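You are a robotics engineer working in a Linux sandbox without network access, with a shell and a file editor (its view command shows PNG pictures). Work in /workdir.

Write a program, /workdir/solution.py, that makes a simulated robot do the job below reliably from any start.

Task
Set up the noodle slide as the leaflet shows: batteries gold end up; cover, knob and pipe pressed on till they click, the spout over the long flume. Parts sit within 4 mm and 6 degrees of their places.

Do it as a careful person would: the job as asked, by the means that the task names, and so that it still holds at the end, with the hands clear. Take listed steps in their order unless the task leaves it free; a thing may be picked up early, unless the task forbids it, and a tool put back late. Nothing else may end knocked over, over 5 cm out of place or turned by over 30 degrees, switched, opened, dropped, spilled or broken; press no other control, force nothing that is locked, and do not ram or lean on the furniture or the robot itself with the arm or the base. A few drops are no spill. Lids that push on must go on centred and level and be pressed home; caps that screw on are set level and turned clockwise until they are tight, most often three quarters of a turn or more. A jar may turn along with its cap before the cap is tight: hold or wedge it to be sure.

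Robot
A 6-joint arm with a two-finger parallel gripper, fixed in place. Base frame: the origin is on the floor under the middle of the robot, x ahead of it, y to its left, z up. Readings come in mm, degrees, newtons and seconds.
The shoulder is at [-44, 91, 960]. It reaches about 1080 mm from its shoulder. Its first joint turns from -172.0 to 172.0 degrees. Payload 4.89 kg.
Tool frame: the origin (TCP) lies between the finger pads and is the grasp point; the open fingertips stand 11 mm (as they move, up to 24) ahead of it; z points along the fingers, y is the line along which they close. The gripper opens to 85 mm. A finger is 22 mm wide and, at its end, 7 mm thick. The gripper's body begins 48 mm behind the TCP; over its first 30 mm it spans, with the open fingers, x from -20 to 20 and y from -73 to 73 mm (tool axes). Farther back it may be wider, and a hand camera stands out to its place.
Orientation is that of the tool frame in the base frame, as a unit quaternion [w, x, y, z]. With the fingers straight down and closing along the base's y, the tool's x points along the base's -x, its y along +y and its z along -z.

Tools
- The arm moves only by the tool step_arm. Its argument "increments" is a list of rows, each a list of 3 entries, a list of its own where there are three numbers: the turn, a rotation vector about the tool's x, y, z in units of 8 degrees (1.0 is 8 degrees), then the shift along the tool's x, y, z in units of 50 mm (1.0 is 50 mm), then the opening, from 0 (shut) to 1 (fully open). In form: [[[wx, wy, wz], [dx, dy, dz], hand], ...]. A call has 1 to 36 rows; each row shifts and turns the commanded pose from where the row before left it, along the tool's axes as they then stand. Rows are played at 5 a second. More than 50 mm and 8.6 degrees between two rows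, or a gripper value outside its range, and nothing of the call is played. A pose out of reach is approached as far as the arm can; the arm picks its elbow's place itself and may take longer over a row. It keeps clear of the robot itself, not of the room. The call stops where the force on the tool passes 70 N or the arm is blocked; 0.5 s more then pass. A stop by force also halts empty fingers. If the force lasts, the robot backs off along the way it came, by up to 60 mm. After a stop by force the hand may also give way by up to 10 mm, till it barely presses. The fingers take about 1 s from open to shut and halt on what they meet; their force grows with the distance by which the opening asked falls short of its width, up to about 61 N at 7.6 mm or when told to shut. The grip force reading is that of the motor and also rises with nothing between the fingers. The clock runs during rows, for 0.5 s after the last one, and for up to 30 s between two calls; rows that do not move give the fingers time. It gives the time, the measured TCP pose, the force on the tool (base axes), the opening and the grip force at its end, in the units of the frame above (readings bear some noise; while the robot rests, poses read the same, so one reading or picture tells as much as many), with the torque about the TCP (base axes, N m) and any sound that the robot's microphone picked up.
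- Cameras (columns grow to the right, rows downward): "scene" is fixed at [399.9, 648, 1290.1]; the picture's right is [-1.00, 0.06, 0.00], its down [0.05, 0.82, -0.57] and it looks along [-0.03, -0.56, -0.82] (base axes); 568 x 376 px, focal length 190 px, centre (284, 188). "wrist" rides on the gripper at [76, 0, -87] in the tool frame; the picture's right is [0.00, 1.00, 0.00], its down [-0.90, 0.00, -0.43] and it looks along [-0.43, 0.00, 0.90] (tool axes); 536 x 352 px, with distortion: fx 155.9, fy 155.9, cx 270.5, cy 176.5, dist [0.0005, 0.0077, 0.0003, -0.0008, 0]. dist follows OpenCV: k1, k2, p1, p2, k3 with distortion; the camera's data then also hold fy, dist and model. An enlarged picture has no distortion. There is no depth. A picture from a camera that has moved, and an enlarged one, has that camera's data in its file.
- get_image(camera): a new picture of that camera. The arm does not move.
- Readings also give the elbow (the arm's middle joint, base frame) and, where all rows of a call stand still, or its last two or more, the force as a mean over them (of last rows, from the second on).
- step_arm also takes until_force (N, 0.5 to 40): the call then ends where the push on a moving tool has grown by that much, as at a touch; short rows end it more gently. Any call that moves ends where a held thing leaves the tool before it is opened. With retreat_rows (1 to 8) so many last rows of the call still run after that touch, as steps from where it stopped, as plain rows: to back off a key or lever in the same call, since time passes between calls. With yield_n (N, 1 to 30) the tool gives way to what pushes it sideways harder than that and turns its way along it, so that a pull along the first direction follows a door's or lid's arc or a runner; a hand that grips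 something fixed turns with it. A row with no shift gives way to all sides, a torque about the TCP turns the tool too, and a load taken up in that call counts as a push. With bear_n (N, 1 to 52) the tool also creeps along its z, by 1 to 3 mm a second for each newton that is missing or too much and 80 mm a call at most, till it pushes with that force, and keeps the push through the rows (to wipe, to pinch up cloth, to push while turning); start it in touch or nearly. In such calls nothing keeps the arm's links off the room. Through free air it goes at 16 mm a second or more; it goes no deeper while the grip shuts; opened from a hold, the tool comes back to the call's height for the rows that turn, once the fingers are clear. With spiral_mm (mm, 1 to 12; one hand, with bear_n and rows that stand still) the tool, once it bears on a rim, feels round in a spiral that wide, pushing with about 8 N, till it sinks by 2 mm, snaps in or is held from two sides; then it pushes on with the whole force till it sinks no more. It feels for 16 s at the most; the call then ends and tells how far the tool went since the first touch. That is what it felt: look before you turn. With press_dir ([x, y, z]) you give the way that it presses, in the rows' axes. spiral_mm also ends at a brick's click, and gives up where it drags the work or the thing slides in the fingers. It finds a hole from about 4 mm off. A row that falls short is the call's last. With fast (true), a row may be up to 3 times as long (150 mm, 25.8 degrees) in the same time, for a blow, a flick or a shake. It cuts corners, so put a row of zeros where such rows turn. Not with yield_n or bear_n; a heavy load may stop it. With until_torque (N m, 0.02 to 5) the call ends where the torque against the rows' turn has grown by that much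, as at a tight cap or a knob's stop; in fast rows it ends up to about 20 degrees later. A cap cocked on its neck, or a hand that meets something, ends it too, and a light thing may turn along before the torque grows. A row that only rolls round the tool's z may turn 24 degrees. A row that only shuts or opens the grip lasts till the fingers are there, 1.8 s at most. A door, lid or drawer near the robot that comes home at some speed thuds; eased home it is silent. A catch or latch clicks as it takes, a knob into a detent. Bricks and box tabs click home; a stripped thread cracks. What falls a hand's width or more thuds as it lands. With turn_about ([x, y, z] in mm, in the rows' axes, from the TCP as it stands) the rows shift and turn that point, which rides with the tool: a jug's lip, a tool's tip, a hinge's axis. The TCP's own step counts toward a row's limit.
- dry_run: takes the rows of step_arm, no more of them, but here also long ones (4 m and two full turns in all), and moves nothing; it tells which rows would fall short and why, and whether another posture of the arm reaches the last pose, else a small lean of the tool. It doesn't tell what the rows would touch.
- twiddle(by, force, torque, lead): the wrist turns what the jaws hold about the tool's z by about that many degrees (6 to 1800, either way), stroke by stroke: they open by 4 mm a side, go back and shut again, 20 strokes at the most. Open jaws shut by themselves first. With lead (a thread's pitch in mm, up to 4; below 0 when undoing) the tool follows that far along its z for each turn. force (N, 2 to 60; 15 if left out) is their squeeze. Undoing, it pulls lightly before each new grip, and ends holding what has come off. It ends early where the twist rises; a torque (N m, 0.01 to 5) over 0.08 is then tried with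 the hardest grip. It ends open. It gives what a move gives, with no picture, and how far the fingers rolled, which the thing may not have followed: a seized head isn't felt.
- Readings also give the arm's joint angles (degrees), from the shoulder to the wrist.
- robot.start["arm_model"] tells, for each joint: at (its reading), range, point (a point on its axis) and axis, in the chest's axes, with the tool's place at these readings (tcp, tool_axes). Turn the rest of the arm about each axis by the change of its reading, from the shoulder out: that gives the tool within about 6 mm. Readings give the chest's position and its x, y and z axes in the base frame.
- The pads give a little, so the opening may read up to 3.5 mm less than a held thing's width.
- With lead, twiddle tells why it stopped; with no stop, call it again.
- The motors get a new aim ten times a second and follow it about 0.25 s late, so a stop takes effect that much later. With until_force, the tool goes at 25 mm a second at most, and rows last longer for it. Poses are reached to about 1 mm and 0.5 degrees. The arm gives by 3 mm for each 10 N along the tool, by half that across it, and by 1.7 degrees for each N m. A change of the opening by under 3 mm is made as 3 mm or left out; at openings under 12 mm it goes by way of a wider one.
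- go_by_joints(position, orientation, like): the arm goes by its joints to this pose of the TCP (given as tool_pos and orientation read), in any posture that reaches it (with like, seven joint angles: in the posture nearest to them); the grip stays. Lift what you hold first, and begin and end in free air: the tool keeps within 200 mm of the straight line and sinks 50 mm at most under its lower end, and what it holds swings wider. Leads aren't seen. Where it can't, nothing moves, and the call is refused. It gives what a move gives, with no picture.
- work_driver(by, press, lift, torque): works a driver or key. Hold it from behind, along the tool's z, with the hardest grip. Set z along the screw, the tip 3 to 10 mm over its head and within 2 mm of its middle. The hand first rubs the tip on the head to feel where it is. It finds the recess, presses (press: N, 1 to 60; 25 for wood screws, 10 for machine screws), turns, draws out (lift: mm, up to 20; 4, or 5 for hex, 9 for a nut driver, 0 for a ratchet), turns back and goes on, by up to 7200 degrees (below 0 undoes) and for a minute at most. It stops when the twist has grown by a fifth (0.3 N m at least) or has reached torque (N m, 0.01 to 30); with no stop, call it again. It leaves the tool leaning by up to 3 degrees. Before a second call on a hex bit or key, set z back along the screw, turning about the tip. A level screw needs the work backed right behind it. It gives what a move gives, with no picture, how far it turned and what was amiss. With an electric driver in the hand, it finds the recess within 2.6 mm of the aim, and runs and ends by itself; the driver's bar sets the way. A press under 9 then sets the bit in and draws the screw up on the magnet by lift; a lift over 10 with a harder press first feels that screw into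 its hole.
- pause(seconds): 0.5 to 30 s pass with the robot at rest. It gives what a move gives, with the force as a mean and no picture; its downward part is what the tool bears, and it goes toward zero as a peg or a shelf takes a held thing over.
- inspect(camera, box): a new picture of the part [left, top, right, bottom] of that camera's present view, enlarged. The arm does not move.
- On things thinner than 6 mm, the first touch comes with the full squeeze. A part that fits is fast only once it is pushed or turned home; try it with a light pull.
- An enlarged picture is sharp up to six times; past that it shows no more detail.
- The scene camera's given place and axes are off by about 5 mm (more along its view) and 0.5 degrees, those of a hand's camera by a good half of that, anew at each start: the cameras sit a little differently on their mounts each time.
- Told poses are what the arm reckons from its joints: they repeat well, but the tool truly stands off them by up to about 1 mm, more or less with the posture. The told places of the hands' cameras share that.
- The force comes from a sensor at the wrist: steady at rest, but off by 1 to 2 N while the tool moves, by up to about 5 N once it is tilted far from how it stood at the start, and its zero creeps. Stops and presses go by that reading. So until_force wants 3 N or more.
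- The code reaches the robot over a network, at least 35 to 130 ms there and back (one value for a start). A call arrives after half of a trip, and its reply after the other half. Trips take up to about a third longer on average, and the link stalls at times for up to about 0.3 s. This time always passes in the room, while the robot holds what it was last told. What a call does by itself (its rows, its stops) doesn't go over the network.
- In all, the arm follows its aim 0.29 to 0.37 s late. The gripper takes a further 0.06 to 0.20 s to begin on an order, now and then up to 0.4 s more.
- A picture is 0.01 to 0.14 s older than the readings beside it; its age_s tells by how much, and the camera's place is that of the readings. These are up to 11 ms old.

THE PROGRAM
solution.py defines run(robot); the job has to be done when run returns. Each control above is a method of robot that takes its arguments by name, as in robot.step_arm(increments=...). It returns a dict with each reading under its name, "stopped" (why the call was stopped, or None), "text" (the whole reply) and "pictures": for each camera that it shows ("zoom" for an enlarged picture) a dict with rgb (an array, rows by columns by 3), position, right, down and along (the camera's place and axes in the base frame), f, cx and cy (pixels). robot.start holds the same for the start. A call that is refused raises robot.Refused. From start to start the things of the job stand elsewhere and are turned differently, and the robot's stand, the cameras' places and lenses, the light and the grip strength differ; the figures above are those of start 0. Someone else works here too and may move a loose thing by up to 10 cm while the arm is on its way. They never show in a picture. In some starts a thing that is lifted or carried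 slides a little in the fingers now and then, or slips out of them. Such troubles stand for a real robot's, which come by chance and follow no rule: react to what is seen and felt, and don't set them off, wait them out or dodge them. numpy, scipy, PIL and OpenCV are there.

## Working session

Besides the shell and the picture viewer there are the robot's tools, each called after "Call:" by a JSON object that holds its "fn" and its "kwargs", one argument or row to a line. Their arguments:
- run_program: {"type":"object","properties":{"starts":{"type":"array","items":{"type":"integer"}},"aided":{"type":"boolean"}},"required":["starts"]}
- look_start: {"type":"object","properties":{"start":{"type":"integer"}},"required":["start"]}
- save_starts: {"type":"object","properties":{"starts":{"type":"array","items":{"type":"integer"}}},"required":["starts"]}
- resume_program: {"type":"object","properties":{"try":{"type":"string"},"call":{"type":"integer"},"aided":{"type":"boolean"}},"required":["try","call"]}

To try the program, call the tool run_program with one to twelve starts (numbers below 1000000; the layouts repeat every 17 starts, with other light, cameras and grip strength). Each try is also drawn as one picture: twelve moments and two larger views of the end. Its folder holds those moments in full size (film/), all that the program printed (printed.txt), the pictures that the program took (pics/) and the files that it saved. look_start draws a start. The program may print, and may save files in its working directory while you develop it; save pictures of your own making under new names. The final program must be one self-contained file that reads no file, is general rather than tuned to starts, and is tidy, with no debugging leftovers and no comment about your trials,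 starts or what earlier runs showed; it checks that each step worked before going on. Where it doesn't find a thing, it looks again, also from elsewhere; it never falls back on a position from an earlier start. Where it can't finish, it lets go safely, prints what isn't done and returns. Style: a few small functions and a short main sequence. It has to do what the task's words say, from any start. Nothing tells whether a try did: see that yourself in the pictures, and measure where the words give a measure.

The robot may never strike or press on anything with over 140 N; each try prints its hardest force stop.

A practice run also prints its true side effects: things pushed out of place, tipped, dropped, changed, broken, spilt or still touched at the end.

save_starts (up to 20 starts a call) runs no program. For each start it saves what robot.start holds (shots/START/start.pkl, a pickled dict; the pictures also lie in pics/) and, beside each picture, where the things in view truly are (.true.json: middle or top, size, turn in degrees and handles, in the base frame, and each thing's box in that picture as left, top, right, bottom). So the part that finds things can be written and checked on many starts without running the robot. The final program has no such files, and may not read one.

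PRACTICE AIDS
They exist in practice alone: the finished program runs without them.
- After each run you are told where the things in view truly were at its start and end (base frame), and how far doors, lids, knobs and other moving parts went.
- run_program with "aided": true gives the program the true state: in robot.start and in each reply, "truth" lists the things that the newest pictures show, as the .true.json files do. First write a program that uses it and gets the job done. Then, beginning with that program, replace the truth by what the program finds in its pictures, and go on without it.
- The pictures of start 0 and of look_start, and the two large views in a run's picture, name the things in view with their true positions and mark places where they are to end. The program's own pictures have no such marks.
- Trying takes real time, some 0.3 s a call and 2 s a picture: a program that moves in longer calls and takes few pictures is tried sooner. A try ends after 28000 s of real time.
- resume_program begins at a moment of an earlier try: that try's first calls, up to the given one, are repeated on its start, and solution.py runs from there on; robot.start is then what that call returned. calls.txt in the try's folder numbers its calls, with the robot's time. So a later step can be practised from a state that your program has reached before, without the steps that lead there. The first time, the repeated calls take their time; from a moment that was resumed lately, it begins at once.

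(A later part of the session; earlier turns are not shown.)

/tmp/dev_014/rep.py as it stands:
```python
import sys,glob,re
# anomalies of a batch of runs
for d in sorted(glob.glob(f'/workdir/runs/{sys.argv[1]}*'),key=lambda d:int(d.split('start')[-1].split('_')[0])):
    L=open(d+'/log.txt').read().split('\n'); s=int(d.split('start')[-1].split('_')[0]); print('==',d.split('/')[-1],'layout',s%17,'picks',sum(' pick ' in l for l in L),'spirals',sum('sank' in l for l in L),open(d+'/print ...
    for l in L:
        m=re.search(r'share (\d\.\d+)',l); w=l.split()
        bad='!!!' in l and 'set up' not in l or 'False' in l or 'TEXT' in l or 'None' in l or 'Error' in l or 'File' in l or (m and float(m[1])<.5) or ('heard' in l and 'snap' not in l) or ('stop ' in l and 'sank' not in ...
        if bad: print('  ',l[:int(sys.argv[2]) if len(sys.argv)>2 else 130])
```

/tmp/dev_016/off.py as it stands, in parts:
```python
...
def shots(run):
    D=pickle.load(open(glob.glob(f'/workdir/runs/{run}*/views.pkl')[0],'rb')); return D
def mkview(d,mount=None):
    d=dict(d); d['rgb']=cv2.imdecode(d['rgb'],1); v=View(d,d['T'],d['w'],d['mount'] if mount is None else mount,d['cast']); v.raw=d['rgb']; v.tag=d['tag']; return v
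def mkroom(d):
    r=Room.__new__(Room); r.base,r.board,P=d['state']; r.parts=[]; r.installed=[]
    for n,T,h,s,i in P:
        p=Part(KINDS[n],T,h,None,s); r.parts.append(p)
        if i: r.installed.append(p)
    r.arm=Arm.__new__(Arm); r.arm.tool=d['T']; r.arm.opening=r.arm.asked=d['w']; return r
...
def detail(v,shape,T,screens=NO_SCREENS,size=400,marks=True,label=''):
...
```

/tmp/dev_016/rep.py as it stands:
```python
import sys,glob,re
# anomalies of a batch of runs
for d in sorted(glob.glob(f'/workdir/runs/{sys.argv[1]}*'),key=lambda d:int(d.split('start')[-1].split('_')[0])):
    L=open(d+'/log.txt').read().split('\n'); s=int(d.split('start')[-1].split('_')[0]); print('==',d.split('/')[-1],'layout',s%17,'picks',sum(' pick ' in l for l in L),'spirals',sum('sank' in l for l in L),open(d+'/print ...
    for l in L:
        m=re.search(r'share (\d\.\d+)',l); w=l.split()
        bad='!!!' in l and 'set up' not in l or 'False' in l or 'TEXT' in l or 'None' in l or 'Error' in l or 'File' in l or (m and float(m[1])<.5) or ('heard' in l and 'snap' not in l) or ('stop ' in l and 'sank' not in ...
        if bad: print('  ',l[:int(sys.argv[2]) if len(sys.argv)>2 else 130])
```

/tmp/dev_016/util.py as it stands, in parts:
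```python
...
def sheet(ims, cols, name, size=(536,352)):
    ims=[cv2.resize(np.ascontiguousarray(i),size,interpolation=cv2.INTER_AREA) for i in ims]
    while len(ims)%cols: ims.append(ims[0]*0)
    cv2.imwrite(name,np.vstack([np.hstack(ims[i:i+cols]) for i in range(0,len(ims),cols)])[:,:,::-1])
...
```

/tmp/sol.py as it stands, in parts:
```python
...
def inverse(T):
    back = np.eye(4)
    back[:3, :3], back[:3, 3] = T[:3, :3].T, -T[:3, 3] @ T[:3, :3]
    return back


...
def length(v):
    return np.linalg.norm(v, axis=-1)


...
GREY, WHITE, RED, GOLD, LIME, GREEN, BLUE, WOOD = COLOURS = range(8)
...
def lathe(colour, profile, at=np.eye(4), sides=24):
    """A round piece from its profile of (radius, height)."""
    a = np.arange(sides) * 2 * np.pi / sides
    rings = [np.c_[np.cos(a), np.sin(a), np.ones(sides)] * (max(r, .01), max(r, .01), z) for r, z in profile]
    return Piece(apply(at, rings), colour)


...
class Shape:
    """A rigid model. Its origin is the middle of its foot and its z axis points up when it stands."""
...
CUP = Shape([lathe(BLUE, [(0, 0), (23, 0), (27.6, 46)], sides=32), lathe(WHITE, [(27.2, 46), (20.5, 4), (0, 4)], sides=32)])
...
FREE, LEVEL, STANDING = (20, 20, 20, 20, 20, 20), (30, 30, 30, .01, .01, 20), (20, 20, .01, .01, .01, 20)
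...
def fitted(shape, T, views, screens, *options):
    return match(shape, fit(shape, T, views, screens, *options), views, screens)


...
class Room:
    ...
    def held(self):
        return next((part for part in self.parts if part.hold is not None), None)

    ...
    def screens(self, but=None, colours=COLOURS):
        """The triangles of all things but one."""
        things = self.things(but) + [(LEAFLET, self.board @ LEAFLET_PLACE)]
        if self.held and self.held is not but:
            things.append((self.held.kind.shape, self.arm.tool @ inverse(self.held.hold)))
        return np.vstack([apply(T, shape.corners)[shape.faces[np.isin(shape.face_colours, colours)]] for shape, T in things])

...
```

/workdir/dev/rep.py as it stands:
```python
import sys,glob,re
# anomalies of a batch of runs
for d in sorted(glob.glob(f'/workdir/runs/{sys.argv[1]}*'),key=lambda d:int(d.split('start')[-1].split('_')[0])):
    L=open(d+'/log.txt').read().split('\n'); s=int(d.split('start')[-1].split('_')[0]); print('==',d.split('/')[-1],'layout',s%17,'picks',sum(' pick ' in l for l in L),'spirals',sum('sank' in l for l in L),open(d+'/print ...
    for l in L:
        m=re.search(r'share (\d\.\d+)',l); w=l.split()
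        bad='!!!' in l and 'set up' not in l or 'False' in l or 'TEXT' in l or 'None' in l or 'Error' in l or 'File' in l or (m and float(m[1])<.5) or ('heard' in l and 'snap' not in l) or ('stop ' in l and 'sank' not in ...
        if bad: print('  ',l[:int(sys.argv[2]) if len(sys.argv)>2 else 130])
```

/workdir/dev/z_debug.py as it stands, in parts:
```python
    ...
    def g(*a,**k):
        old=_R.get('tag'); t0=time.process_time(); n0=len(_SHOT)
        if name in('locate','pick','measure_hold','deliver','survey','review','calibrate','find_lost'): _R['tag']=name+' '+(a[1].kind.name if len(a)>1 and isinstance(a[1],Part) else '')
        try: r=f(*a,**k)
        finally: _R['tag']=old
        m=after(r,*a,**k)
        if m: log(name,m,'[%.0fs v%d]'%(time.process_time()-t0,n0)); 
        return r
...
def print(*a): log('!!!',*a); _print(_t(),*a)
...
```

Call:
{"fn": "run_program", "kwargs": {
  "starts": [86,103,51,53,54,55,57,58,60,61]
}}

```text
start 86: the program ran to its end; ended at 1344 s after 580 calls; force stops 0; side effects: none; picture: runs/017_start86/film.png
truly, at the start (base frame, mm): noodle slide base middle [635.0, 300.0, 776.0], turned -90.0 degrees; pump battery middle [503.0, 87.0, 767.0], turned 160.0 degrees; dipping cup middle [755.0, 62.0, 765.0], turned -90.0 degrees; tall pillar middle [763.0, 522.0, 800.0], turned -90.0 degrees; short pillar middle [476.0, 458.0, 771.0], turned -162.0 degrees; pump battery middle [481.0, -17.0, 767.0], turned 57.0 degrees; dipping cup middle [665.0, 62.0, 765.0], turned -90.0 degrees; tall pillar middle [701.0, 522.0, 800.0], turned -90.0 degrees; short pillar middle [577.0, 522.0, 771.0], turned -90.0 degrees; noodle basin middle [760.0, -74.0, 766.0], turned -92.0 degrees; noodle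 strainer middle [590.0, -68.0, 760.0], turned -90.0 degrees; short flume middle [622.0, 618.0, 770.0], turned 180.0 degrees; long flume middle [741.0, 714.0, 772.0], turned -23.0 degrees; battery cover middle [585.0, 40.0, 755.0], turned 164.0 degrees; flow knob middle [454.0, -85.0, 743.0], turned -78.0 degrees; spout pipe middle [518.0, 528.0, 750.0], turned -82.0 degrees
truly, at the end (base frame, mm): noodle slide base middle [635.0, 300.0, 776.0], turned -90.0 degrees; dipping cup middle [563.0, 167.0, 781.0], turned -47.0 degrees; tall pillar middle [710.0, 255.0, 816.0], turned -113.0 degrees; short pillar middle [656.0, 254.0, 787.0], turned 171.0 degrees; dipping cup middle [563.0, 240.0, 781.0], turned -36.0 degrees; tall pillar middle [710.0, 360.0, 816.0], turned -104.0 degrees; short pillar middle [697.0, 192.0, 787.0], turned -159.0 degrees; noodle basin middle [590.0, 340.0, 782.0], turned -48.0 degrees; noodle strainer middle [590.0, 340.0, 802.0], turned -49.0 degrees; short flume middle [670.0, 233.0, 834.0], turned 124.0 degrees; long flume middle [710.0, 294.0, 893.0], turned -90.0 degrees; battery cover middle [661.0, 434.0, 811.0], turned -90.0 degrees; flow knob middle [635.0, 160.0, 767.0], turned 30.0 degrees; spout pipe middle [713.0, 427.0, 873.0], turned -90.0 degrees; pastry board middle [635.0, 300.0, 736.0], turned -90.0 degrees
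1207 cup: the cup has moved
1218 cup: the cup isn't where it was
1344 The noodle slide is set up.
cpu 178, 193 pictures

start 103: the program ran to its end; ended at 467 s after 191 calls; force stops 0; side effects: none; picture: runs/017_start103/film.png
truly, at the start (base frame, mm): noodle slide base middle [635.0, 300.0, 776.0], turned -90.0 degrees; pump battery middle [503.0, 87.0, 767.0], turned 160.0 degrees; dipping cup middle [755.0, 62.0, 765.0], turned -90.0 degrees; tall pillar middle [763.0, 522.0, 800.0], turned -90.0 degrees; short pillar middle [476.0, 458.0, 771.0], turned -162.0 degrees; pump battery middle [481.0, -17.0, 767.0], turned 57.0 degrees; dipping cup middle [665.0, 62.0, 765.0], turned -90.0 degrees; tall pillar middle [701.0, 522.0, 800.0], turned -90.0 degrees; short pillar middle [577.0, 522.0, 771.0], turned -90.0 degrees; noodle basin middle [760.0, -74.0, 766.0], turned -92.0 degrees; noodle strainer middle [590.0, -68.0, 760.0], turned -90.0 degrees; short flume middle [622.0, 618.0, 770.0], turned 180.0 degrees; long flume middle [741.0, 714.0, 772.0], turned -23.0 degrees; battery cover middle [585.0, 40.0, 755.0], turned 164.0 degrees; flow knob middle [454.0, -85.0, 743.0], turned -78.0 degrees; spout pipe middle [518.0, 528.0, 750.0], turned -82.0 degrees
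truly, at the end (base frame, mm): noodle slide base middle [635.0, 299.0, 776.0], turned -90.0 degrees; dipping cup middle [755.0, 62.0, 765.0], turned -90.0 degrees; tall pillar middle [763.0, 522.0, 800.0], turned -90.0 degrees; short pillar middle [476.0, 458.0, 771.0], turned -162.0 degrees; dipping cup middle [665.0, 62.0, 765.0], turned -90.0 degrees; tall pillar middle [701.0, 522.0, 800.0], turned -90.0 degrees; short pillar middle [577.0, 522.0, 771.0], turned -90.0 degrees; noodle basin middle [760.0, -74.0, 766.0], turned -92.0 degrees; noodle strainer middle [590.0, -68.0, 760.0], turned -90.0 degrees; short flume middle [622.0, 618.0, 770.0], turned 180.0 degrees; long flume middle [741.0, 714.0, 772.0], turned -23.0 degrees; battery cover middle [660.0, 433.0, 811.0], turned -90.0 degrees; flow knob middle [635.0, 159.0, 768.0], turned -53.0 degrees; spout pipe middle [518.0, 528.0, 750.0], turned -82.0 degrees; pastry board middle [635.0, 300.0, 736.0], turned -90.0 degrees; noodle slide leaflet middle [915.0, 300.0, 863.0], turned -90.0 degrees
 391 knob: no room to set the knob down
 395 knob: no room to set the knob down
 398 knob: no room to set the knob down
 402 knob: no room to set the knob down
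 405 knob: no room to set the knob down
 408 knob: no room to set the knob down
 411 knob: no room to set the knob down
 414 knob: no room to set the knob down
 417 knob: no room to set the knob down
 420 knob: no room to set the knob down
 423 knob: no room to set the knob down
 426 knob: no room to set the knob down
 429 knob: no room to set the knob down
 432 knob: no room to set the knob down
 436 knob: no room to set the knob down
 439 knob: no room to set the knob down
 442 knob: no room to set the knob down
 445 knob: no room to set the knob down
 448 knob: no room to set the knob down
 451 knob: no room to set the knob down
 454 knob: no room to set the knob down
 457 Stopped, as the knob couldn't be put in its place. Not done: knob, basin, strainer, short pillar, short pillar, tall pillar, tall pillar, short flume, long flume, pipe, cup, cup.
cpu 133, 59 pictures

start 51: the program ran to its end; ended at 1204 s after 551 calls; force stops 0; side effects: none; picture: runs/017_start51/film.png
truly, at the start (base frame, mm): noodle slide base middle [685.0, 300.0, 776.0], turned -90.0 degrees; pump battery middle [523.0, 303.0, 767.0], turned 169.0 degrees; dipping cup middle [805.0, 62.0, 765.0], turned -90.0 degrees; tall pillar middle [813.0, 522.0, 800.0], turned -90.0 degrees; short pillar middle [708.0, 520.0, 771.0], turned 0.0 degrees; pump battery middle [560.0, 15.0, 767.0], turned -90.0 degrees; dipping cup middle [704.0, 38.0, 765.0], turned -173.0 degrees; tall pillar middle [751.0, 522.0, 800.0], turned -90.0 degrees; short pillar middle [529.0, 415.0, 771.0], turned -179.0 degrees; noodle basin middle [831.0, -65.0, 766.0], turned 158.0 degrees; noodle strainer middle [640.0, -68.0, 760.0], turned -90.0 degrees; short flume middle [672.0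, 618.0, 770.0], turned -180.0 degrees; long flume middle [639.0, 755.0, 766.0], turned 49.0 degrees; battery cover middle [526.0, 193.0, 755.0], turned 9.0 degrees; flow knob middle [530.0, 85.0, 751.0], turned 157.0 degrees; spout pipe middle [611.0, 516.0, 755.0], turned 92.0 degrees
truly, at the end (base frame, mm): noodle slide base middle [685.0, 300.0, 776.0], turned -90.0 degrees; dipping cup middle [613.0, 168.0, 781.0], turned -46.0 degrees; tall pillar middle [760.0, 255.0, 816.0], turned -112.0 degrees; short pillar middle [747.0, 192.0, 787.0], turned 1.0 degrees; dipping cup middle [613.0, 240.0, 781.0], turned -131.0 degrees; tall pillar middle [760.0, 360.0, 816.0], turned -101.0 degrees; short pillar middle [706.0, 254.0, 787.0], turned 153.0 degrees; noodle basin middle [639.0, 341.0, 782.0], turned -171.0 degrees; noodle strainer middle [641.0, 340.0, 802.0], turned -51.0 degrees; short flume middle [719.0, 234.0, 834.0], turned 124.0 degrees; long flume middle [761.0, 294.0, 893.0], turned -90.0 degrees; battery cover middle [711.0, 434.0, 811.0], turned 90.0 degrees; flow knob middle [685.0, 160.0, 767.0], turned 164.0 degrees; spout pipe middle [764.0, 427.0, 873.0], turned -88.0 degrees; pastry board middle [685.0, 300.0, 736.0], turned -90.0 degrees
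 246 cover: the arm stopped in row 17: the held thing left the tool; the commanded pose is now the measured one
 786 short flume: the short flume has moved
 798 short flume: the short flume isn't where it was
1204 The noodle slide is set up.
cpu 178, 185 pictures

start 53: the program ran to its end; ended at 1189 s after 527 calls; force stops 0; side effects: none; picture: runs/017_start53/film.png
truly, at the start (base frame, mm): noodle slide base middle [635.0, 200.0, 776.0], turned -90.0 degrees; pump battery middle [499.0, -56.0, 767.0], turned 152.0 degrees; dipping cup middle [841.0, -91.0, 753.0], turned 113.0 degrees; tall pillar middle [763.0, 422.0, 800.0], turned -90.0 degrees; short pillar middle [639.0, 422.0, 771.0], turned -90.0 degrees; pump battery middle [474.0, 80.0, 767.0], turned 100.0 degrees; dipping cup middle [656.0, -34.0, 765.0], turned 56.0 degrees; tall pillar middle [701.0, 422.0, 800.0], turned -90.0 degrees; short pillar middle [602.0, 421.0, 771.0], turned 94.0 degrees; noodle basin middle [727.0, -165.0, 766.0], turned -90.0 degrees; noodle strainer middle [506.0, -172.0, 760.0], turned -40.0 degrees; short flume middle [622.0, 518.0, 770.0], turned -180.0 degrees; long flume middle [633.0, 595.0, 772.0], turned -180.0 degrees; battery cover middle [583.0, -40.0, 755.0], turned -90.0 degrees; flow knob middle [496.0, 128.0, 751.0], turned -173.0 degrees; spout pipe middle [491.0, 339.0, 750.0], turned -53.0 degrees
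truly, at the end (base frame, mm): noodle slide base middle [635.0, 200.0, 776.0], turned -90.0 degrees; dipping cup middle [563.0, 69.0, 781.0], turned 60.0 degrees; tall pillar middle [710.0, 155.0, 816.0], turned -114.0 degrees; short pillar middle [697.0, 92.0, 787.0], turned -61.0 degrees; dipping cup middle [562.0, 140.0, 781.0], turned 115.0 degrees; tall pillar middle [710.0, 261.0, 816.0], turned -108.0 degrees; short pillar middle [656.0, 154.0, 787.0], turned 82.0 degrees; noodle basin middle [591.0, 240.0, 782.0], turned -52.0 degrees; noodle strainer middle [590.0, 240.0, 802.0], turned 5.0 degrees; short flume middle [669.0, 134.0, 834.0], turned 124.0 degrees; long flume middle [710.0, 193.0, 893.0], turned -90.0 degrees; battery cover middle [661.0, 334.0, 811.0], turned -91.0 degrees; flow knob middle [635.0, 60.0, 767.0], turned -175.0 degrees; spout pipe middle [713.0, 328.0, 873.0], turned -90.0 degrees; pastry board middle [635.0, 200.0, 736.0], turned -90.0 degrees
 451 strainer: no room to grip the strainer
 824 long flume: the long flume has moved
 837 long flume: the long flume isn't where it was
1189 The noodle slide is set up.
cpu 172, 181 pictures

start 54: the program ran to its end; ended at 1246 s after 569 calls; force stops 0; side effects: none; picture: runs/017_start54/film.png
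truly, at the start (base frame, mm): noodle slide base middle [531.0, 197.0, 776.0], turned -90.0 degrees; pump battery middle [407.0, -29.0, 767.0], turned -90.0 degrees; dipping cup middle [634.0, -24.0, 765.0], turned -97.0 degrees; tall pillar middle [658.0, 419.0, 800.0], turned -90.0 degrees; short pillar middle [465.0, 401.0, 771.0], turned 156.0 degrees; pump battery middle [383.0, 32.0, 767.0], turned 62.0 degrees; dipping cup middle [562.0, -41.0, 765.0], turned -90.0 degrees; tall pillar middle [596.0, 419.0, 800.0], turned -90.0 degrees; short pillar middle [392.0, 115.0, 771.0], turned 34.0 degrees; noodle basin middle [686.0, -160.0, 766.0], turned -163.0 degrees; noodle strainer middle [488.0, -171.0, 760.0], turned -90.0 degrees; short flume middle [517.0, 515.0, 770.0], turned -180.0 degrees; long flume middle [476.0, 633.0, 769.0], turned -23.0 degrees; battery cover middle [480.0, -44.0, 755.0], turned -90.0 degrees; flow knob middle [377.0, -134.0, 751.0], turned -152.0 degrees; spout pipe middle [362.0, 195.0, 751.0], turned 155.0 degrees
truly, at the end (base frame, mm): noodle slide base middle [532.0, 197.0, 776.0], turned -90.0 degrees; dipping cup middle [460.0, 65.0, 781.0], turned -114.0 degrees; tall pillar middle [607.0, 152.0, 816.0], turned -124.0 degrees; short pillar middle [594.0, 89.0, 787.0], turned 123.0 degrees; dipping cup middle [459.0, 137.0, 781.0], turned -27.0 degrees; tall pillar middle [606.0, 257.0, 816.0], turned -111.0 degrees; short pillar middle [552.0, 151.0, 787.0], turned 42.0 degrees; noodle basin middle [486.0, 236.0, 782.0], turned -121.0 degrees; noodle strainer middle [487.0, 236.0, 802.0], turned -44.0 degrees; short flume middle [565.0, 131.0, 834.0], turned 124.0 degrees; long flume middle [606.0, 191.0, 893.0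], turned -90.0 degrees; battery cover middle [557.0, 331.0, 811.0], turned -90.0 degrees; flow knob middle [532.0, 57.0, 767.0], turned -113.0 degrees; spout pipe middle [609.0, 324.0, 873.0], turned -90.0 degrees; pastry board middle [531.0, 197.0, 736.0], turned -90.0 degrees
 823 long flume: the arm stopped in row 17: the held thing left the tool; the commanded pose is now the measured one
 875 long flume: the arm stopped in row 6: the held thing left the tool; the commanded pose is now the measured one
 907 long flume: the arm fell short of its pose
1246 The noodle slide is set up.
cpu 178, 187 pictures

start 55: the program ran to its end; ended at 1106 s after 508 calls; force stops 0; side effects: none; picture: runs/017_start55/film.png
truly, at the start (base frame, mm): noodle slide base middle [585.0, 300.0, 776.0], turned -90.0 degrees; pump battery middle [441.0, 124.0, 767.0], turned 160.0 degrees; dipping cup middle [699.0, 44.0, 765.0], turned 75.0 degrees; tall pillar middle [713.0, 522.0, 800.0], turned -90.0 degrees; short pillar middle [551.0, 522.0, 771.0], turned -61.0 degrees; pump battery middle [484.0, 90.0, 767.0], turned -88.0 degrees; dipping cup middle [604.0, 55.0, 765.0], turned -29.0 degrees; tall pillar middle [651.0, 522.0, 800.0], turned -90.0 degrees; short pillar middle [428.0, 516.0, 771.0], turned 87.0 degrees; noodle basin middle [677.0, -65.0, 766.0], turned -90.0 degrees; noodle strainer middle [540.0, -68.0, 760.0], turned -90.0 degrees; short flume middle [655.0, 597.0, 770.0], turned 12.0 degrees; long flume middle [543.0, 725.0, 772.0], turned 166.0 degrees; battery cover middle [533.0, 60.0, 755.0], turned -90.0 degrees; flow knob middle [470.0, 46.0, 751.0], turned -165.0 degrees; spout pipe middle [418.0, 337.0, 751.0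], turned -2.0 degrees
truly, at the end (base frame, mm): noodle slide base middle [585.0, 300.0, 776.0], turned -90.0 degrees; dipping cup middle [513.0, 167.0, 781.0], turned 127.0 degrees; tall pillar middle [660.0, 255.0, 816.0], turned -109.0 degrees; short pillar middle [648.0, 192.0, 787.0], turned -91.0 degrees; dipping cup middle [512.0, 239.0, 781.0], turned 11.0 degrees; tall pillar middle [660.0, 360.0, 816.0], turned -101.0 degrees; short pillar middle [606.0, 254.0, 787.0], turned 56.0 degrees; noodle basin middle [541.0, 341.0, 782.0], turned -49.0 degrees; noodle strainer middle [541.0, 339.0, 802.0], turned -41.0 degrees; short flume middle [620.0, 234.0, 834.0], turned 124.0 degrees; long flume middle [660.0, 294.0, 893.0], turned -90.0 degrees; battery cover middle [611.0, 434.0, 811.0], turned -90.0 degrees; flow knob middle [585.0, 160.0, 767.0], turned -153.0 degrees; spout pipe middle [663.0, 427.0, 873.0], turned -89.0 degrees; pastry board middle [585.0, 300.0, 736.0], turned -90.0 degrees
1106 The noodle slide is set up.
cpu 157, 171 pictures

start 57: the program ran to its end; ended at 1158 s after 530 calls; force stops 0; side effects: none; picture: runs/017_start57/film.png
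truly, at the start (base frame, mm): noodle slide base middle [585.0, 100.0, 776.0], turned -90.0 degrees; pump battery middle [437.0, 139.0, 767.0], turned -48.0 degrees; dipping cup middle [792.0, -193.0, 753.0], turned 80.0 degrees; tall pillar middle [713.0, 322.0, 800.0], turned -90.0 degrees; short pillar middle [598.0, 339.0, 771.0], turned -132.0 degrees; pump battery middle [426.0, -165.0, 767.0], turned 84.0 degrees; dipping cup middle [615.0, -138.0, 765.0], turned -90.0 degrees; tall pillar middle [651.0, 322.0, 800.0], turned -90.0 degrees; short pillar middle [446.0, 275.0, 771.0], turned 112.0 degrees; noodle basin middle [677.0, -265.0, 766.0], turned -90.0 degrees; noodle strainer middle [540.0, -268.0, 760.0], turned -90.0 degrees; short flume middle [572.0, 418.0, 770.0], turned -180.0 degrees; long flume middle [543.0, 501.0, 772.0], turned 4.0 degrees; battery cover middle [536.0, -169.0, 755.0], turned 9.0 degrees; flow knob middle [435.0, -257.0, 751.0], turned 93.0 degrees; spout pipe middle [444.0, 394.0, 755.0], turned -25.0 degrees
truly, at the end (base frame, mm): noodle slide base middle [585.0, 100.0, 776.0], turned -90.0 degrees; dipping cup middle [513.0, -31.0, 781.0], turned 83.0 degrees; tall pillar middle [660.0, 55.0, 816.0], turned -115.0 degrees; short pillar middle [648.0, -8.0, 787.0], turned -151.0 degrees; dipping cup middle [512.0, 40.0, 781.0], turned -37.0 degrees; tall pillar middle [660.0, 160.0, 816.0], turned -103.0 degrees; short pillar middle [606.0, 54.0, 787.0], turned 82.0 degrees; noodle basin middle [540.0, 140.0, 782.0], turned -50.0 degrees; noodle strainer middle [541.0, 141.0, 802.0], turned -47.0 degrees; short flume middle [620.0, 34.0, 834.0], turned 124.0 degrees; long flume middle [660.0, 95.0, 893.0],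 turned -90.0 degrees; battery cover middle [611.0, 234.0, 811.0], turned 90.0 degrees; flow knob middle [585.0, -40.0, 767.0], turned 119.0 degrees; spout pipe middle [663.0, 227.0, 873.0], turned -91.0 degrees; pastry board middle [585.0, 100.0, 736.0], turned -90.0 degrees
 241 cover: the cover has moved
 252 cover: the cover isn't where it was
1158 The noodle slide is set up.
cpu 164, 178 pictures

start 58: the program ran to its end; ended at 1129 s after 513 calls; force stops 0; side effects: none; picture: runs/017_start58/film.png
truly, at the start (base frame, mm): noodle slide base middle [531.0, 318.0, 776.0], turned -90.0 degrees; pump battery middle [396.0, 118.0, 767.0], turned -1.0 degrees; dipping cup middle [653.0, 81.0, 765.0], turned -90.0 degrees; tall pillar middle [657.0, 541.0, 800.0], turned -90.0 degrees; short pillar middle [546.0, 520.0, 771.0], turned 139.0 degrees; pump battery middle [382.0, 4.0, 767.0], turned -52.0 degrees; dipping cup middle [563.0, 80.0, 765.0], turned -90.0 degrees; tall pillar middle [595.0, 540.0, 800.0], turned -90.0 degrees; short pillar middle [442.0, 536.0, 771.0], turned 53.0 degrees; noodle basin middle [683.0, -46.0, 766.0], turned -117.0 degrees; noodle strainer middle [489.0, -51.0, 760.0], turned -90.0 degrees; short flume middle [596.0, 609.0, 770.0], turned -172.0 degrees; long flume middle [527.0, 716.0, 772.0], turned 3.0 degrees; battery cover middle [463.0, 76.0, 755.0], turned -74.0 degrees; flow knob middle [374.0, 173.0, 751.0], turned 52.0 degrees; spout pipe middle [366.0, 503.0, 752.0], turned 112.0 degrees
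truly, at the end (base frame, mm): noodle slide base middle [531.0, 318.0, 776.0], turned -90.0 degrees; dipping cup middle [460.0, 184.0, 781.0], turned -38.0 degrees; tall pillar middle [606.0, 273.0, 816.0], turned -116.0 degrees; short pillar middle [594.0, 210.0, 787.0], turned -174.0 degrees; dipping cup middle [459.0, 257.0, 781.0], turned -57.0 degrees; tall pillar middle [606.0, 378.0, 816.0], turned -104.0 degrees; short pillar middle [552.0, 272.0, 787.0], turned -3.0 degrees; noodle basin middle [487.0, 357.0, 782.0], turned -81.0 degrees; noodle strainer middle [487.0, 357.0, 802.0], turned -28.0 degrees; short flume middle [566.0, 251.0, 834.0], turned 124.0 degrees; long flume middle [606.0, 312.0, 893.0], turned -89.0 degrees; battery cover middle [556.0, 452.0, 811.0], turned 90.0 degrees; flow knob middle [533.0, 178.0, 767.0], turned 43.0 degrees; spout pipe middle [609.0, 446.0, 873.0], turned -89.0 degrees; pastry board middle [531.0, 318.0, 736.0], turned -90.0 degrees
1128 The noodle slide is set up.
cpu 162, 171 pictures

start 60: the program ran to its end; ended at 1230 s after 541 calls; force stops 0; side effects: none; picture: runs/017_start60/film.png
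truly, at the start (base frame, mm): noodle slide base middle [635.0, 250.0, 776.0], turned -90.0 degrees; pump battery middle [494.0, 95.0, 767.0], turned -16.0 degrees; dipping cup middle [755.0, 12.0, 765.0], turned -90.0 degrees; tall pillar middle [763.0, 472.0, 800.0], turned -90.0 degrees; short pillar middle [474.0, 223.0, 771.0], turned 169.0 degrees; pump battery middle [480.0, -32.0, 767.0], turned 180.0 degrees; dipping cup middle [665.0, 12.0, 765.0], turned -90.0 degrees; tall pillar middle [701.0, 472.0, 800.0], turned -90.0 degrees; short pillar middle [483.0, 418.0, 771.0], turned -148.0 degrees; noodle basin middle [727.0, -115.0, 766.0], turned -90.0 degrees; noodle strainer middle [590.0, -118.0, 760.0], turned -90.0 degrees; short flume middle [622.0, 568.0, 770.0], turned -180.0 degrees; long flume middle [633.0, 645.0, 772.0], turned -180.0 degrees; battery cover middle [583.0, 10.0, 755.0], turned -90.0 degrees; flow knob middle [472.0, -119.0, 751.0], turned -102.0 degrees; spout pipe middle [478.0, 483.0, 736.0], turned -29.0 degrees
truly, at the end (base frame, mm): noodle slide base middle [635.0, 250.0, 776.0], turned -90.0 degrees; dipping cup middle [563.0, 120.0, 781.0], turned -124.0 degrees; tall pillar middle [710.0, 205.0, 816.0], turned -106.0 degrees; short pillar middle [656.0, 204.0, 787.0], turned 164.0 degrees; dipping cup middle [562.0, 190.0, 781.0], turned -35.0 degrees; tall pillar middle [710.0, 310.0, 816.0], turned -96.0 degrees; short pillar middle [697.0, 141.0, 787.0], turned -180.0 degrees; noodle basin middle [589.0, 290.0, 782.0], turned -48.0 degrees; noodle strainer middle [590.0, 289.0, 802.0], turned -42.0 degrees; short flume middle [669.0, 183.0, 834.0], turned 124.0 degrees; long flume middle [710.0, 245.0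, 893.0], turned -90.0 degrees; battery cover middle [661.0, 384.0, 811.0], turned -91.0 degrees; flow knob middle [635.0, 110.0, 767.0], turned -73.0 degrees; spout pipe middle [713.0, 377.0, 873.0], turned -90.0 degrees; pastry board middle [635.0, 250.0, 736.0], turned -90.0 degrees
 197 battery: the arm stopped in row 15: the held thing left the tool; the commanded pose is now the measured one
 935 pipe: the pipe isn't where it was
1230 The noodle slide is set up.
cpu 169, 181 pictures

start 61: the program ran to its end; ended at 1240 s after 568 calls; force stops 0; side effects: none; picture: runs/017_start61/film.png
truly, at the start (base frame, mm): noodle slide base middle [535.0, 200.0, 776.0], turned -90.0 degrees; pump battery middle [433.0, -17.0, 767.0], turned -8.0 degrees; dipping cup middle [655.0, -38.0, 765.0], turned -90.0 degrees; tall pillar middle [663.0, 422.0, 800.0], turned -90.0 degrees; short pillar middle [383.0, 422.0, 771.0], turned 95.0 degrees; pump battery middle [387.0, 29.0, 767.0], turned 104.0 degrees; dipping cup middle [565.0, -38.0, 765.0], turned -90.0 degrees; tall pillar middle [601.0, 422.0, 800.0], turned -90.0 degrees; short pillar middle [420.0, 412.0, 771.0], turned 91.0 degrees; noodle basin middle [656.0, -161.0, 766.0], turned -83.0 degrees; noodle strainer middle [490.0, -168.0, 760.0], turned -90.0 degrees; short flume middle [584.0, 483.0, 770.0], turned 5.0 degrees; long flume middle [569.0, 662.0, 766.0], turned 41.0 degrees; battery cover middle [483.0, -40.0, 755.0], turned -90.0 degrees; flow knob middle [403.0, -150.0, 751.0], turned -90.0 degrees; spout pipe middle [351.0, 296.0, 760.0], turned -2.0 degrees
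truly, at the end (base frame, mm): noodle slide base middle [534.0, 201.0, 776.0], turned -90.0 degrees; dipping cup middle [462.0, 70.0, 781.0], turned -111.0 degrees; tall pillar middle [609.0, 156.0, 816.0], turned -114.0 degrees; short pillar middle [555.0, 155.0, 787.0], turned 75.0 degrees; dipping cup middle [462.0, 140.0, 781.0], turned -29.0 degrees; tall pillar middle [609.0, 261.0, 816.0], turned -109.0 degrees; short pillar middle [597.0, 92.0, 787.0], turned 57.0 degrees; noodle basin middle [491.0, 240.0, 782.0], turned -47.0 degrees; noodle strainer middle [490.0, 240.0, 802.0], turned -44.0 degrees; short flume middle [568.0, 134.0, 834.0], turned 124.0 degrees; long flume middle [609.0, 194.0, 893.0], turned -90.0 degrees; battery cover middle [561.0, 335.0, 811.0], turned 90.0 degrees; flow knob middle [534.0, 61.0, 767.0], turned -65.0 degrees; spout pipe middle [613.0, 328.0, 873.0], turned -90.0 degrees; pastry board middle [535.0, 200.0, 736.0], turned -90.0 degrees
 423 basin: the basin has moved
 435 basin: the basin isn't where it was
1240 The noodle slide is set up.
cpu 166, 190 pictures
```

```bash
cd /workdir; python3 dev/rep.py 017 150 | grep -v "locate (\|no room to set the knob" | cut -c1-150; grep -n "knob" -A3 runs/017_start103*/log.txt | sed -n '1,34p' | cut -c1-170
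```

```text
== 017_start51 layout 0 picks 17 spirals 1 cpu 178, 185 pictures
    246 c96    stop stopped in row 17: the held thing left the tool; the commanded pose is now the measured one 
    246 c96 !!! cover: the arm stopped in row 17: the held thing left the tool; the commanded pose is now the measured one
    786 c361 !!! short flume: the short flume has moved
    798 c367 !!! short flume: the short flume isnt where it was
== 017_start53 layout 2 picks 16 spirals 1 cpu 172, 181 pictures
    451 c212 !!! strainer: no room to grip the strainer
    824 c370 !!! long flume: the long flume has moved
    837 c376 !!! long flume: the long flume isnt where it was
   1096 c482 pick (cup, share 0.48, lean 0 slant 0 roll 3 w 53.5) [1s v162]
   1147 c506 pick (cup, share 0.49, lean 0 slant 0 roll -30 w 54.8) [1s v171]
== 017_start54 layout 3 picks 18 spirals 1 cpu 178, 187 pictures
    823 c374    stop stopped in row 17: the held thing left the tool; the commanded pose is now the measured one 
    823 c374 !!! long flume: the arm stopped in row 17: the held thing left the tool; the commanded pose is now the measured one
    875 c395    stop stopped in row 6: the held thing left the tool; the commanded pose is now the measured one 
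    875 c395 !!! long flume: the arm stopped in row 6: the held thing left the tool; the commanded pose is now the measured one
    905 c409    TEXT t: 904.9
    906 c410    TEXT t: 905.8
    907 c411    TEXT t: 906.7
    907 c411 !!! long flume: the arm fell short of its pose
== 017_start55 layout 4 picks 16 spirals 1 cpu 157, 171 pictures
   1013 c463 pick (cup, share 0.49, lean 0 slant 0 roll 2 w 54.4) [1s v152]
   1065 c487 pick (cup, share 0.48, lean 0 slant 0 roll 4 w 55.4) [1s v161]
== 017_start57 layout 6 picks 16 spirals 1 cpu 164, 178 pictures
    241 c94 !!! cover: the cover has moved
    252 c100 !!! cover: the cover isnt where it was
== 017_start58 layout 7 picks 16 spirals 0 cpu 162, 171 pictures
== 017_start60 layout 9 picks 17 spirals 1 cpu 169, 181 pictures
    197 c74    stop stopped in row 15: the held thing left the tool; the commanded pose is now the measured one 
    197 c74 !!! battery: the arm stopped in row 15: the held thing left the tool; the commanded pose is now the measured one
    935 c411 !!! pipe: the pipe isnt where it was
   1136 c496 pick (cup, share 0.49, lean 0 slant 0 roll 4 w 54.1) [1s v162]
== 017_start61 layout 10 picks 18 spirals 1 cpu 166, 190 pictures
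    423 c194 !!! basin: the basin has moved
    435 c200 !!! basin: the basin isnt where it was
== 017_start86 layout 1 picks 19 spirals 1 cpu 178, 193 pictures
   1207 c518 !!! cup: the cup has moved
   1218 c524 !!! cup: the cup isnt where it was
== 017_start103 layout 1 picks 5 spirals 0 cpu 133, 59 pictures
    457 c187 !!! Stopped, as the knob couldnt be put in its place. Not done: knob, basin, strainer, short pillar, short pillar, tall pillar, tall pill
15:  77 c37 best_match (knob, (0.91, [453.8, -85.7, 744.6], yaw -167.1 tilt 84.6)) [4s v18]
16-  77 c37 best_match (cover, (0.96, [584.7, 39.1, 756.2], yaw 164.3 tilt 0.0)) [5s v18]
17- 121 c44 best_match (battery, (0.84, [480.7, -17.7, 767.2], yaw -2.6 tilt 0.0)) [2s v21]
18- 121 c44 locate (battery, share 0.83, [500.8, 0.0]) [3s v18]
--
49: 334 c141 best_match (knob, (0.96, [453.9, -85.7, 744.4], yaw -162.5 tilt 84.5)) [3s v51]
50: 334 c141 locate (knob, share 0.56, [304.0, 84.5]) [3s v48]
51: 348 c146 pick (knob, share 0.88, lean 6 slant 90 roll -27 w 25.6) [1s v51]
52- 352 c148 measure_hold (True_, share 0.95, [1.2, 0.7, -0.3], [-0.0, -0.3, -0.2]) [0s v52]
53- 356 c150    touch at 0.1 F [0.0, -1.0, 0.0]
54- 356 c150 lower (True_, 0, [0.7, 0.3, 0.1], lean 0) [0s v53]
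55: 370 c158 best_match (knob, (0.96, [539.2, 62.7, 756.2], yaw 132.7 tilt 84.4)) [3s v56]
56: 370 c158 locate (knob, share 0.53, [135.1, 84.4]) [3s v53]
57: 384 c163 pick (knob, share 0.93, lean 55 slant 30 roll 17 w 26.0) [1s v56]
58- 391 c165 measure_hold (True_, share 0.89, [-2.8, 0.7, 1.0], [0.1, 0.4, 0.2]) [0s v57]
59- 391 c166 check_base (True_, share 0.84, ([634.3, 298.5, 743.7], yaw -89.8 tilt 0.0)) [0s v59]
60: 391 c166 !!! knob: no room to set the knob down
61: 395 c167 !!! knob: no room to set the knob down
62: 398 c168 !!! knob: no room to set the knob down
63: 402 c169 !!! knob: no room to set the knob down
64: 405 c170 !!! knob: no room to set the knob down
65: 408 c171 !!! knob: no room to set the knob down
66: 411 c172 !!! knob: no room to set the knob down
67: 414 c173 !!! knob: no room to set the knob down
68: 417 c174 !!! knob: no room to set the knob down
69: 420 c175 !!! knob: no room to set the knob down
70: 423 c176 !!! knob: no room to set the knob down
71: 426 c177 !!! knob: no room to set the knob down
72: 429 c178 !!! knob: no room to set the knob down
73: 432 c179 !!! knob: no room to set the knob down
74: 436 c180 !!! knob: no room to set the knob down
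75: 439 c181 !!! knob: no room to set the knob down
76: 442 c182 !!! knob: no room to set the knob down
77: 445 c183 !!! knob: no room to set the knob down
```

```bash
cd /workdir && awk '$1>=790 && $1<=985' runs/017_start54*/log.txt | grep -v check_base | cut -c1-150; sed -n '/c409 *TEXT/,+4p' runs/017_start54*/log.txt | cut -c1-200; echo; grep -B3 -A4 "no room to grip" runs/017_start53*/log.txt | cut -c1-150; echo; grep -B7 -A1 "pipe isnt" runs/017_start60*/log.txt | cut -c1-150; grep -h "grip asked" runs/017*/log.txt | awk '{print $5,$7}' | sort | uniq -c | sort -rn | head -12 | tr '\n' ';'
```

```text
 790 c362 locate (short flume, share 0.89, [1.2, 0.5]) [0s v120]
 804 c368 best_match (long flume, (0.71, [475.2, 630.2, 769.5], yaw -22.7 tilt 6.6)) [5s v126]
 804 c368 locate (long flume, share 0.52, [471.1, 67.2]) [5s v123]
 819 c373 pick (long flume, share 0.86, lean 7 slant 0 roll 71 w 38.0) [0s v126]
 823 c374    stop stopped in row 17: the held thing left the tool; the commanded pose is now the measured one 
 823 c374 !!! long flume: the arm stopped in row 17: the held thing left the tool; the commanded pose is now the measured one
 840 c383 best_match (long flume, (0.8, [527.2, 461.4, 772.9], yaw -38.6 tilt 0.0)) [5s v130]
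 856 c389 best_match (long flume, (0.75, [527.3, 460.9, 772.9], yaw -38.4 tilt 0.0)) [5s v133]
 856 c389 locate (long flume, share 0.74, [304.3, 51.5]) [6s v130]
 873 c394 pick (long flume, share 0.95, lean 0 slant 0 roll 72 w 38.0) [0s v133]
 875 c395    stop stopped in row 6: the held thing left the tool; the commanded pose is now the measured one 
 875 c395 !!! long flume: the arm stopped in row 6: the held thing left the tool; the commanded pose is now the measured one
 891 c404 best_match (long flume, (0.77, [536.8, 454.4, 772.9], yaw -32.4 tilt 0.0)) [5s v137]
 905 c409    TEXT t: 904.9
 906 c410    TEXT t: 905.8
 907 c411    TEXT t: 906.7
 907 c411 !!! long flume: the arm fell short of its pose
 918 c417 best_match (long flume, (0.78, [536.3, 454.1, 772.9], yaw -32.4 tilt 0.0)) [5s v142]
 918 c417 locate (long flume, share 0.77, [295.1, 57.5]) [5s v139]
 936 c423 pick (long flume, share 0.92, lean 0 slant 0 roll 64 w 37.6) [0s v142]
 942 c425 measure_hold (True_, share 0.82, [-0.9, -0.6, -2.2], [-0.1, 1.7, 0.0]) [0s v143]
 947 c428    touch at 4.8 F [-0.0, -1.0, -0.0]
 948 c429    touch at 4.1 F [-1.0, -1.0, 0.0]
 948 c429 lower (True_, 11, [0.7, 0.2, 4.2], lean 2) [0s v145]
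 965 c437 locate (long flume, share 0.81, [0.9, 0.4]) [0s v145]
 977 c443 best_match (pipe, (0.93, [359.4, 194.5, 752.3], yaw 158.4 tilt 89.9)) [3s v151]
 977 c443 locate (pipe, share 0.93, [303.7, 111.6]) [4s v148]
 905 c409    TEXT t: 904.9
tool_pos: [346.5, 361.8, 1104.6]
orientation: [0.262, -0.009, 0.958, 0.117]
force: [0.5, -0.2, 1.3]
torque: [-0.02, 0.15, 0.05]

 440 c206 locate (basin, share 0.79, [0.9, 0.2]) [0s v66]
 451 c212 best_match (strainer, (0.7, [506.9, -172.1, 772.3], yaw 176.9 tilt 178.9)) [5s v72]
 451 c212 locate (strainer, share 0.48, [421.9, 178.9]) [5s v69]
 451 c212 !!! strainer: no room to grip the strainer
 468 c218 best_match (strainer, (0.95, [507.1, -172.3, 761.5], yaw -85.0 tilt 0.0)) [3s v75]
 468 c218 locate (strainer, share 0.95, [423.0, 0.0]) [3s v72]
 483 c223 pick (strainer, share 0.94, lean 0 slant 0 roll -3 w 16.0) [0s v75]
 491 c225 measure_hold (True_, share 0.91, [0.2, 0.3, 1.2], [0.1, 0.2, 0.1]) [0s v76]

 900 c394 measure_hold (True_, share 0.94, [0.1, -0.0, -0.3], [-0.0, -0.0, -0.2]) [0s v134]
 900 c395 check_base (True_, share 0.88, ([632.9, 250.4, 742.8], yaw -90.3 tilt 0.0)) [0s v136]
 905 c397    touch at 0.4 F [-0.0, -2.0, 1.0]
 905 c397 lower (True_, 11, [1.0, 0.1, 0.4], lean 0) [0s v136]
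 922 c405 check_base (True_, share 0.87, ([632.6, 250.2, 742.9], yaw -90.4 tilt 0.0)) [0s v139]
 922 c405 locate (long flume, share 0.90, [0.9, 0.5]) [0s v136]
 935 c411 best_match (pipe, (0.95, [475.0, 481.8, 736.8], yaw -80.3 tilt 95.6)) [6s v142]
 935 c411 !!! pipe: the pipe isnt where it was
 952 c417 best_match (pipe, (0.92, [475.2, 481.7, 737.5], yaw -82.0 tilt 95.5)) [4s v145]
     28 0.0 0.0;      2 0.0 4.0;      2 0.0 2.9;      1 0.0 3.6;      1 0.0 3.2;      1 0.0 3.1;      1 0.0 2.7;      1 0.0 1.7;      1 0.0 1.4;
```

```bash
cd /workdir/dev && export OMP_NUM_THREADS=1 && grep -h "pick (" ../runs/01[567]*/log.txt | sed 's/.*pick (\([a-z ]*\), share \([0-9.]*\).*/\1 \2/' | python3 -c "
import sys,collections,numpy as np
S=collections.defaultdict(list)
for l in sys.stdin:
    *n,w=l.split(); S[' '.join(n)].append(float(w))
for k,v in S.items(): print(k,len(v),np.quantile(v,[0,.1,.5]).round(2))"; cat > t_x.py <<'E'
from off import *
ims=[]
for run,i in (('017_start53',162),('017_start55',152),('017_start55',161),('017_start60',162)):
    D=shots(run); r=mkroom(D[i]); v=mkview(D[i]); p=min([q for q in r.parts if q.kind.name=='cup' and q not in r.installed],key=lambda q:length(q.middle-r.arm.tool[:3,3]))
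    f=fitted(CUP,p.pose,[v],r.screens(p),4,(3,3,.1,.1,.1,3)); ims.append(detail(v,CUP,f.pose,r.screens(p),380,label='%.2f %.2f'%(f.on_edges,f.in_colour)))
sheet(ims,4,'/workdir/v.png',(380,380))
E
python3 t_x.py
```

```text
battery 67 [0.75 0.79 0.83]
cover 26 [0.88 0.96 1.  ]
knob 48 [0.84 0.87 0.92]
basin 23 [0.67 0.75 0.8 ]
strainer 23 [0.87 0.88 0.92]
short pillar 46 [0.51 0.78 0.85]
tall pillar 46 [0.61 0.63 0.69]
short flume 26 [0.82 0.91 0.97]
long flume 31 [0.63 0.75 0.92]
pipe 51 [0.8  0.87 0.92]
cup 43 [0.48 0.49 0.52]
```

View /workdir/v.png

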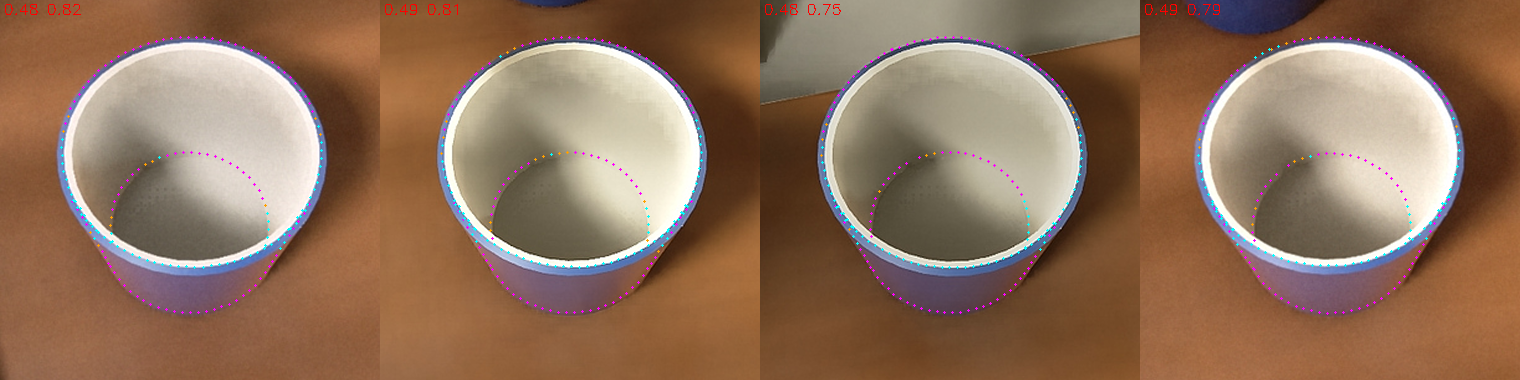

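```bash
cd /workdir/dev && export OMP_NUM_THREADS=1 && cat > meas_cup.py <<'E'
from off import *
from multiprocessing import Pool
def model(P):
    inner=[(P['rb'],P['h']),(P['ri'],P['h']),(21,11),(20,7.5),(17.5,5),(14,4),(0,4)]
    return Shape([lathe(BLUE,[(0,0),(P['r0'],0),(P['r1'],P['h']),(P['rb'],P['h'])],sides=32),lathe(WHITE,inner,sides=32)])
G=[]
for run in ('017_start53','017_start55','017_start60','017_start61','017_start51'):
    D=shots(run)
    for i,d in enumerate(D):
        if d['tag']=='pick cup' and D[i+1]['tag']=='measure_hold cup':
            r=mkroom(d); p=min([q for q in r.parts if q.kind.name=='cup' and q not in r.installed],key=lambda q:length(q.middle-r.arm.tool[:3,3]))
            G.append(('pick',p.pose,[mkview(d)],r.screens(p),(3,3,.1,.1,.1,3))); G.append(('loc',p.pose,[mkview(x) for x in D[i-3:i]],r.screens(p),STANDING))
            z=D[i+1]; r=mkroom(z); G.append(('hold',z['T']@inverse(r.held.hold),[mkview(z)],r.screens(r.held),(2,2,2,2,2,2)))
def score(P):
    S=model(P) if P else CUP; o=[(g[0],fitted(S,g[1],g[2],g[3],3,g[4]).share) for g in G]
    return [np.mean([s for k,s in o if k==h]) for h in('pick','loc','hold')]
if __name__=='__main__':
    print(np.round(score(None),3)); P=dict(r0=23,r1=27.8,rb=26.3,ri=24.6,h=46); best=np.mean(score(P)); print(best)
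    with Pool(2) as Q:
        for rnd in range(4):
            for k in P:
                L=[dict(P,**{k:P[k]+m*(.5 if rnd<2 else .25)}) for m in(-1,1)]; R=[np.mean(x) for x in Q.map(score,L,1)]
                if max(R)>best: best=max(R); P=L[int(np.argmax(R))]
            print(P,np.round(score(P),3),flush=True)
E
time python3 meas_cup.py; grep "dipping cup" ../layouts.txt | head -2
```

```text
[0.517 0.752 0.83 ]
0.7597906858709967
{'r0': 22.5, 'r1': 27.8, 'rb': 26.8, 'ri': 25.1, 'h': 46} [0.898 0.629 0.86 ]
{'r0': 22.0, 'r1': 27.8, 'rb': 26.8, 'ri': 25.1, 'h': 46.5} [0.901 0.625 0.869]
{'r0': 22.25, 'r1': 27.8, 'rb': 26.8, 'ri': 24.85, 'h': 46.5} [0.899 0.629 0.871]
{'r0': 22.25, 'r1': 27.8, 'rb': 26.8, 'ri': 24.85, 'h': 46.5} [0.899 0.629 0.871]
    dipping cup [704.0, 38.0, 765.0] [56.0, 56.0, 46.0] -173.0 0 [742.0, 788.0] 
    dipping cup [805.0, 62.0, 765.0] [56.0, 56.0, 46.0] -90.0 0 [742.0, 788.0] 
real	1m17.159s
user	1m21.731s
sys	0m0.748s
```

```bash
cd /workdir/dev && export OMP_NUM_THREADS=1 && cat > t_x.py <<'E'
import meas_cup
from meas_cup import *
def model(P):
    inner=[*P['top'],(21,11),(20,7.5),(17.5,5),(14,4),(0,4)]
    return Shape([lathe(BLUE,[(0,0),(22.25,0),*P['out']],sides=32),lathe(WHITE,inner,sides=32)])
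meas_cup.model=model
L=[dict(out=[(27.8,46.3)],top=[(27.4,46.3)]),dict(out=[(27.8,46.3)],top=[(27.4,46.3),(24.85,46.3)]),dict(out=[(27.8,46.3)],top=[(27.8,46.3),(24.85,46.3)]),
   dict(out=[(27.8,46),(26.6,46.6)],top=[(26.6,46.6),(24.85,46.6)]),dict(out=[(27.8,46),(26,46.6)],top=[(26,46.6)]),dict(out=[(27.8,46),(26.8,46.6)],top=[(26.8,46.6)]),
   dict(out=[(27.8,45),(26.6,46.3)],top=[(26.6,46.3)]),dict(out=[(27.8,45),(26.6,46.3)],top=[(26.6,46.3),(24.85,46.3)])]
with Pool(2) as Q:
    for P,s in zip(L,Q.map(score,L,1)): print(P,np.round(s,3))
E
python3 t_x.py
```

```text
{'out': [(27.8, 46.3)], 'top': [(27.4, 46.3)]} [0.492 0.782 0.876]
{'out': [(27.8, 46.3)], 'top': [(27.4, 46.3), (24.85, 46.3)]} [0.501 0.843 0.8  ]
{'out': [(27.8, 46.3)], 'top': [(27.8, 46.3), (24.85, 46.3)]} [0.46  0.791 0.749]
{'out': [(27.8, 46), (26.6, 46.6)], 'top': [(26.6, 46.6), (24.85, 46.6)]} [0.9   0.622 0.873]
{'out': [(27.8, 46), (26, 46.6)], 'top': [(26, 46.6)]} [0.726 0.517 0.848]
{'out': [(27.8, 46), (26.8, 46.6)], 'top': [(26.8, 46.6)]} [0.884 0.557 0.855]
{'out': [(27.8, 45), (26.6, 46.3)], 'top': [(26.6, 46.3)]} [0.798 0.557 0.822]
{'out': [(27.8, 45), (26.6, 46.3)], 'top': [(26.6, 46.3), (24.85, 46.3)]} [0.826 0.629 0.853]
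```

```bash
cd /workdir/dev && export OMP_NUM_THREADS=1 && cat > t_x.py <<'E'
import meas_cup
from meas_cup import *
for g in G:
    for v in g[2]: v.colours=np.r_[v.colours,np.maximum(v.colours[BLUE],v.colours[WHITE])[None]]
def model(P):
    inner=[(21,11),(20,7.5),(17.5,5),(14,4),(0,4)]
    if P['m']==0: return Shape([lathe(BLUE,[(0,0),(22.25,0),P['lip'][0]],sides=32),lathe(8,P['lip'],sides=32),lathe(WHITE,[P['lip'][-1],*inner],sides=32)])
    if P['m']==1: return Shape([lathe(BLUE,[(0,0),(22.25,0),P['lip'][0]],sides=32),lathe(8,P['lip']+inner,sides=32)])
meas_cup.model=model
L=[dict(m=m,lip=l) for m in(0,1) for l in([(27.8,46.3),(24.85,46.3)],[(27.8,46.3),(26.6,46.3)],[(27.6,46.3),(25.5,46.3)])]
with Pool(2) as Q:
    for P,s in zip(L,Q.map(score,L,1)): print(P,np.round(s,3))
E
python3 t_x.py
```

```text
{'m': 0, 'lip': [(27.8, 46.3), (24.85, 46.3)]} [0.736 0.861 0.802]
{'m': 0, 'lip': [(27.8, 46.3), (26.6, 46.3)]} [0.837 0.804 0.856]
{'m': 0, 'lip': [(27.6, 46.3), (25.5, 46.3)]} [0.74  0.796 0.775]
{'m': 1, 'lip': [(27.8, 46.3), (24.85, 46.3)]} [0.747 0.814 0.81 ]
{'m': 1, 'lip': [(27.8, 46.3), (26.6, 46.3)]} [0.774 0.803 0.837]
{'m': 1, 'lip': [(27.6, 46.3), (25.5, 46.3)]} [0.727 0.793 0.809]
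```

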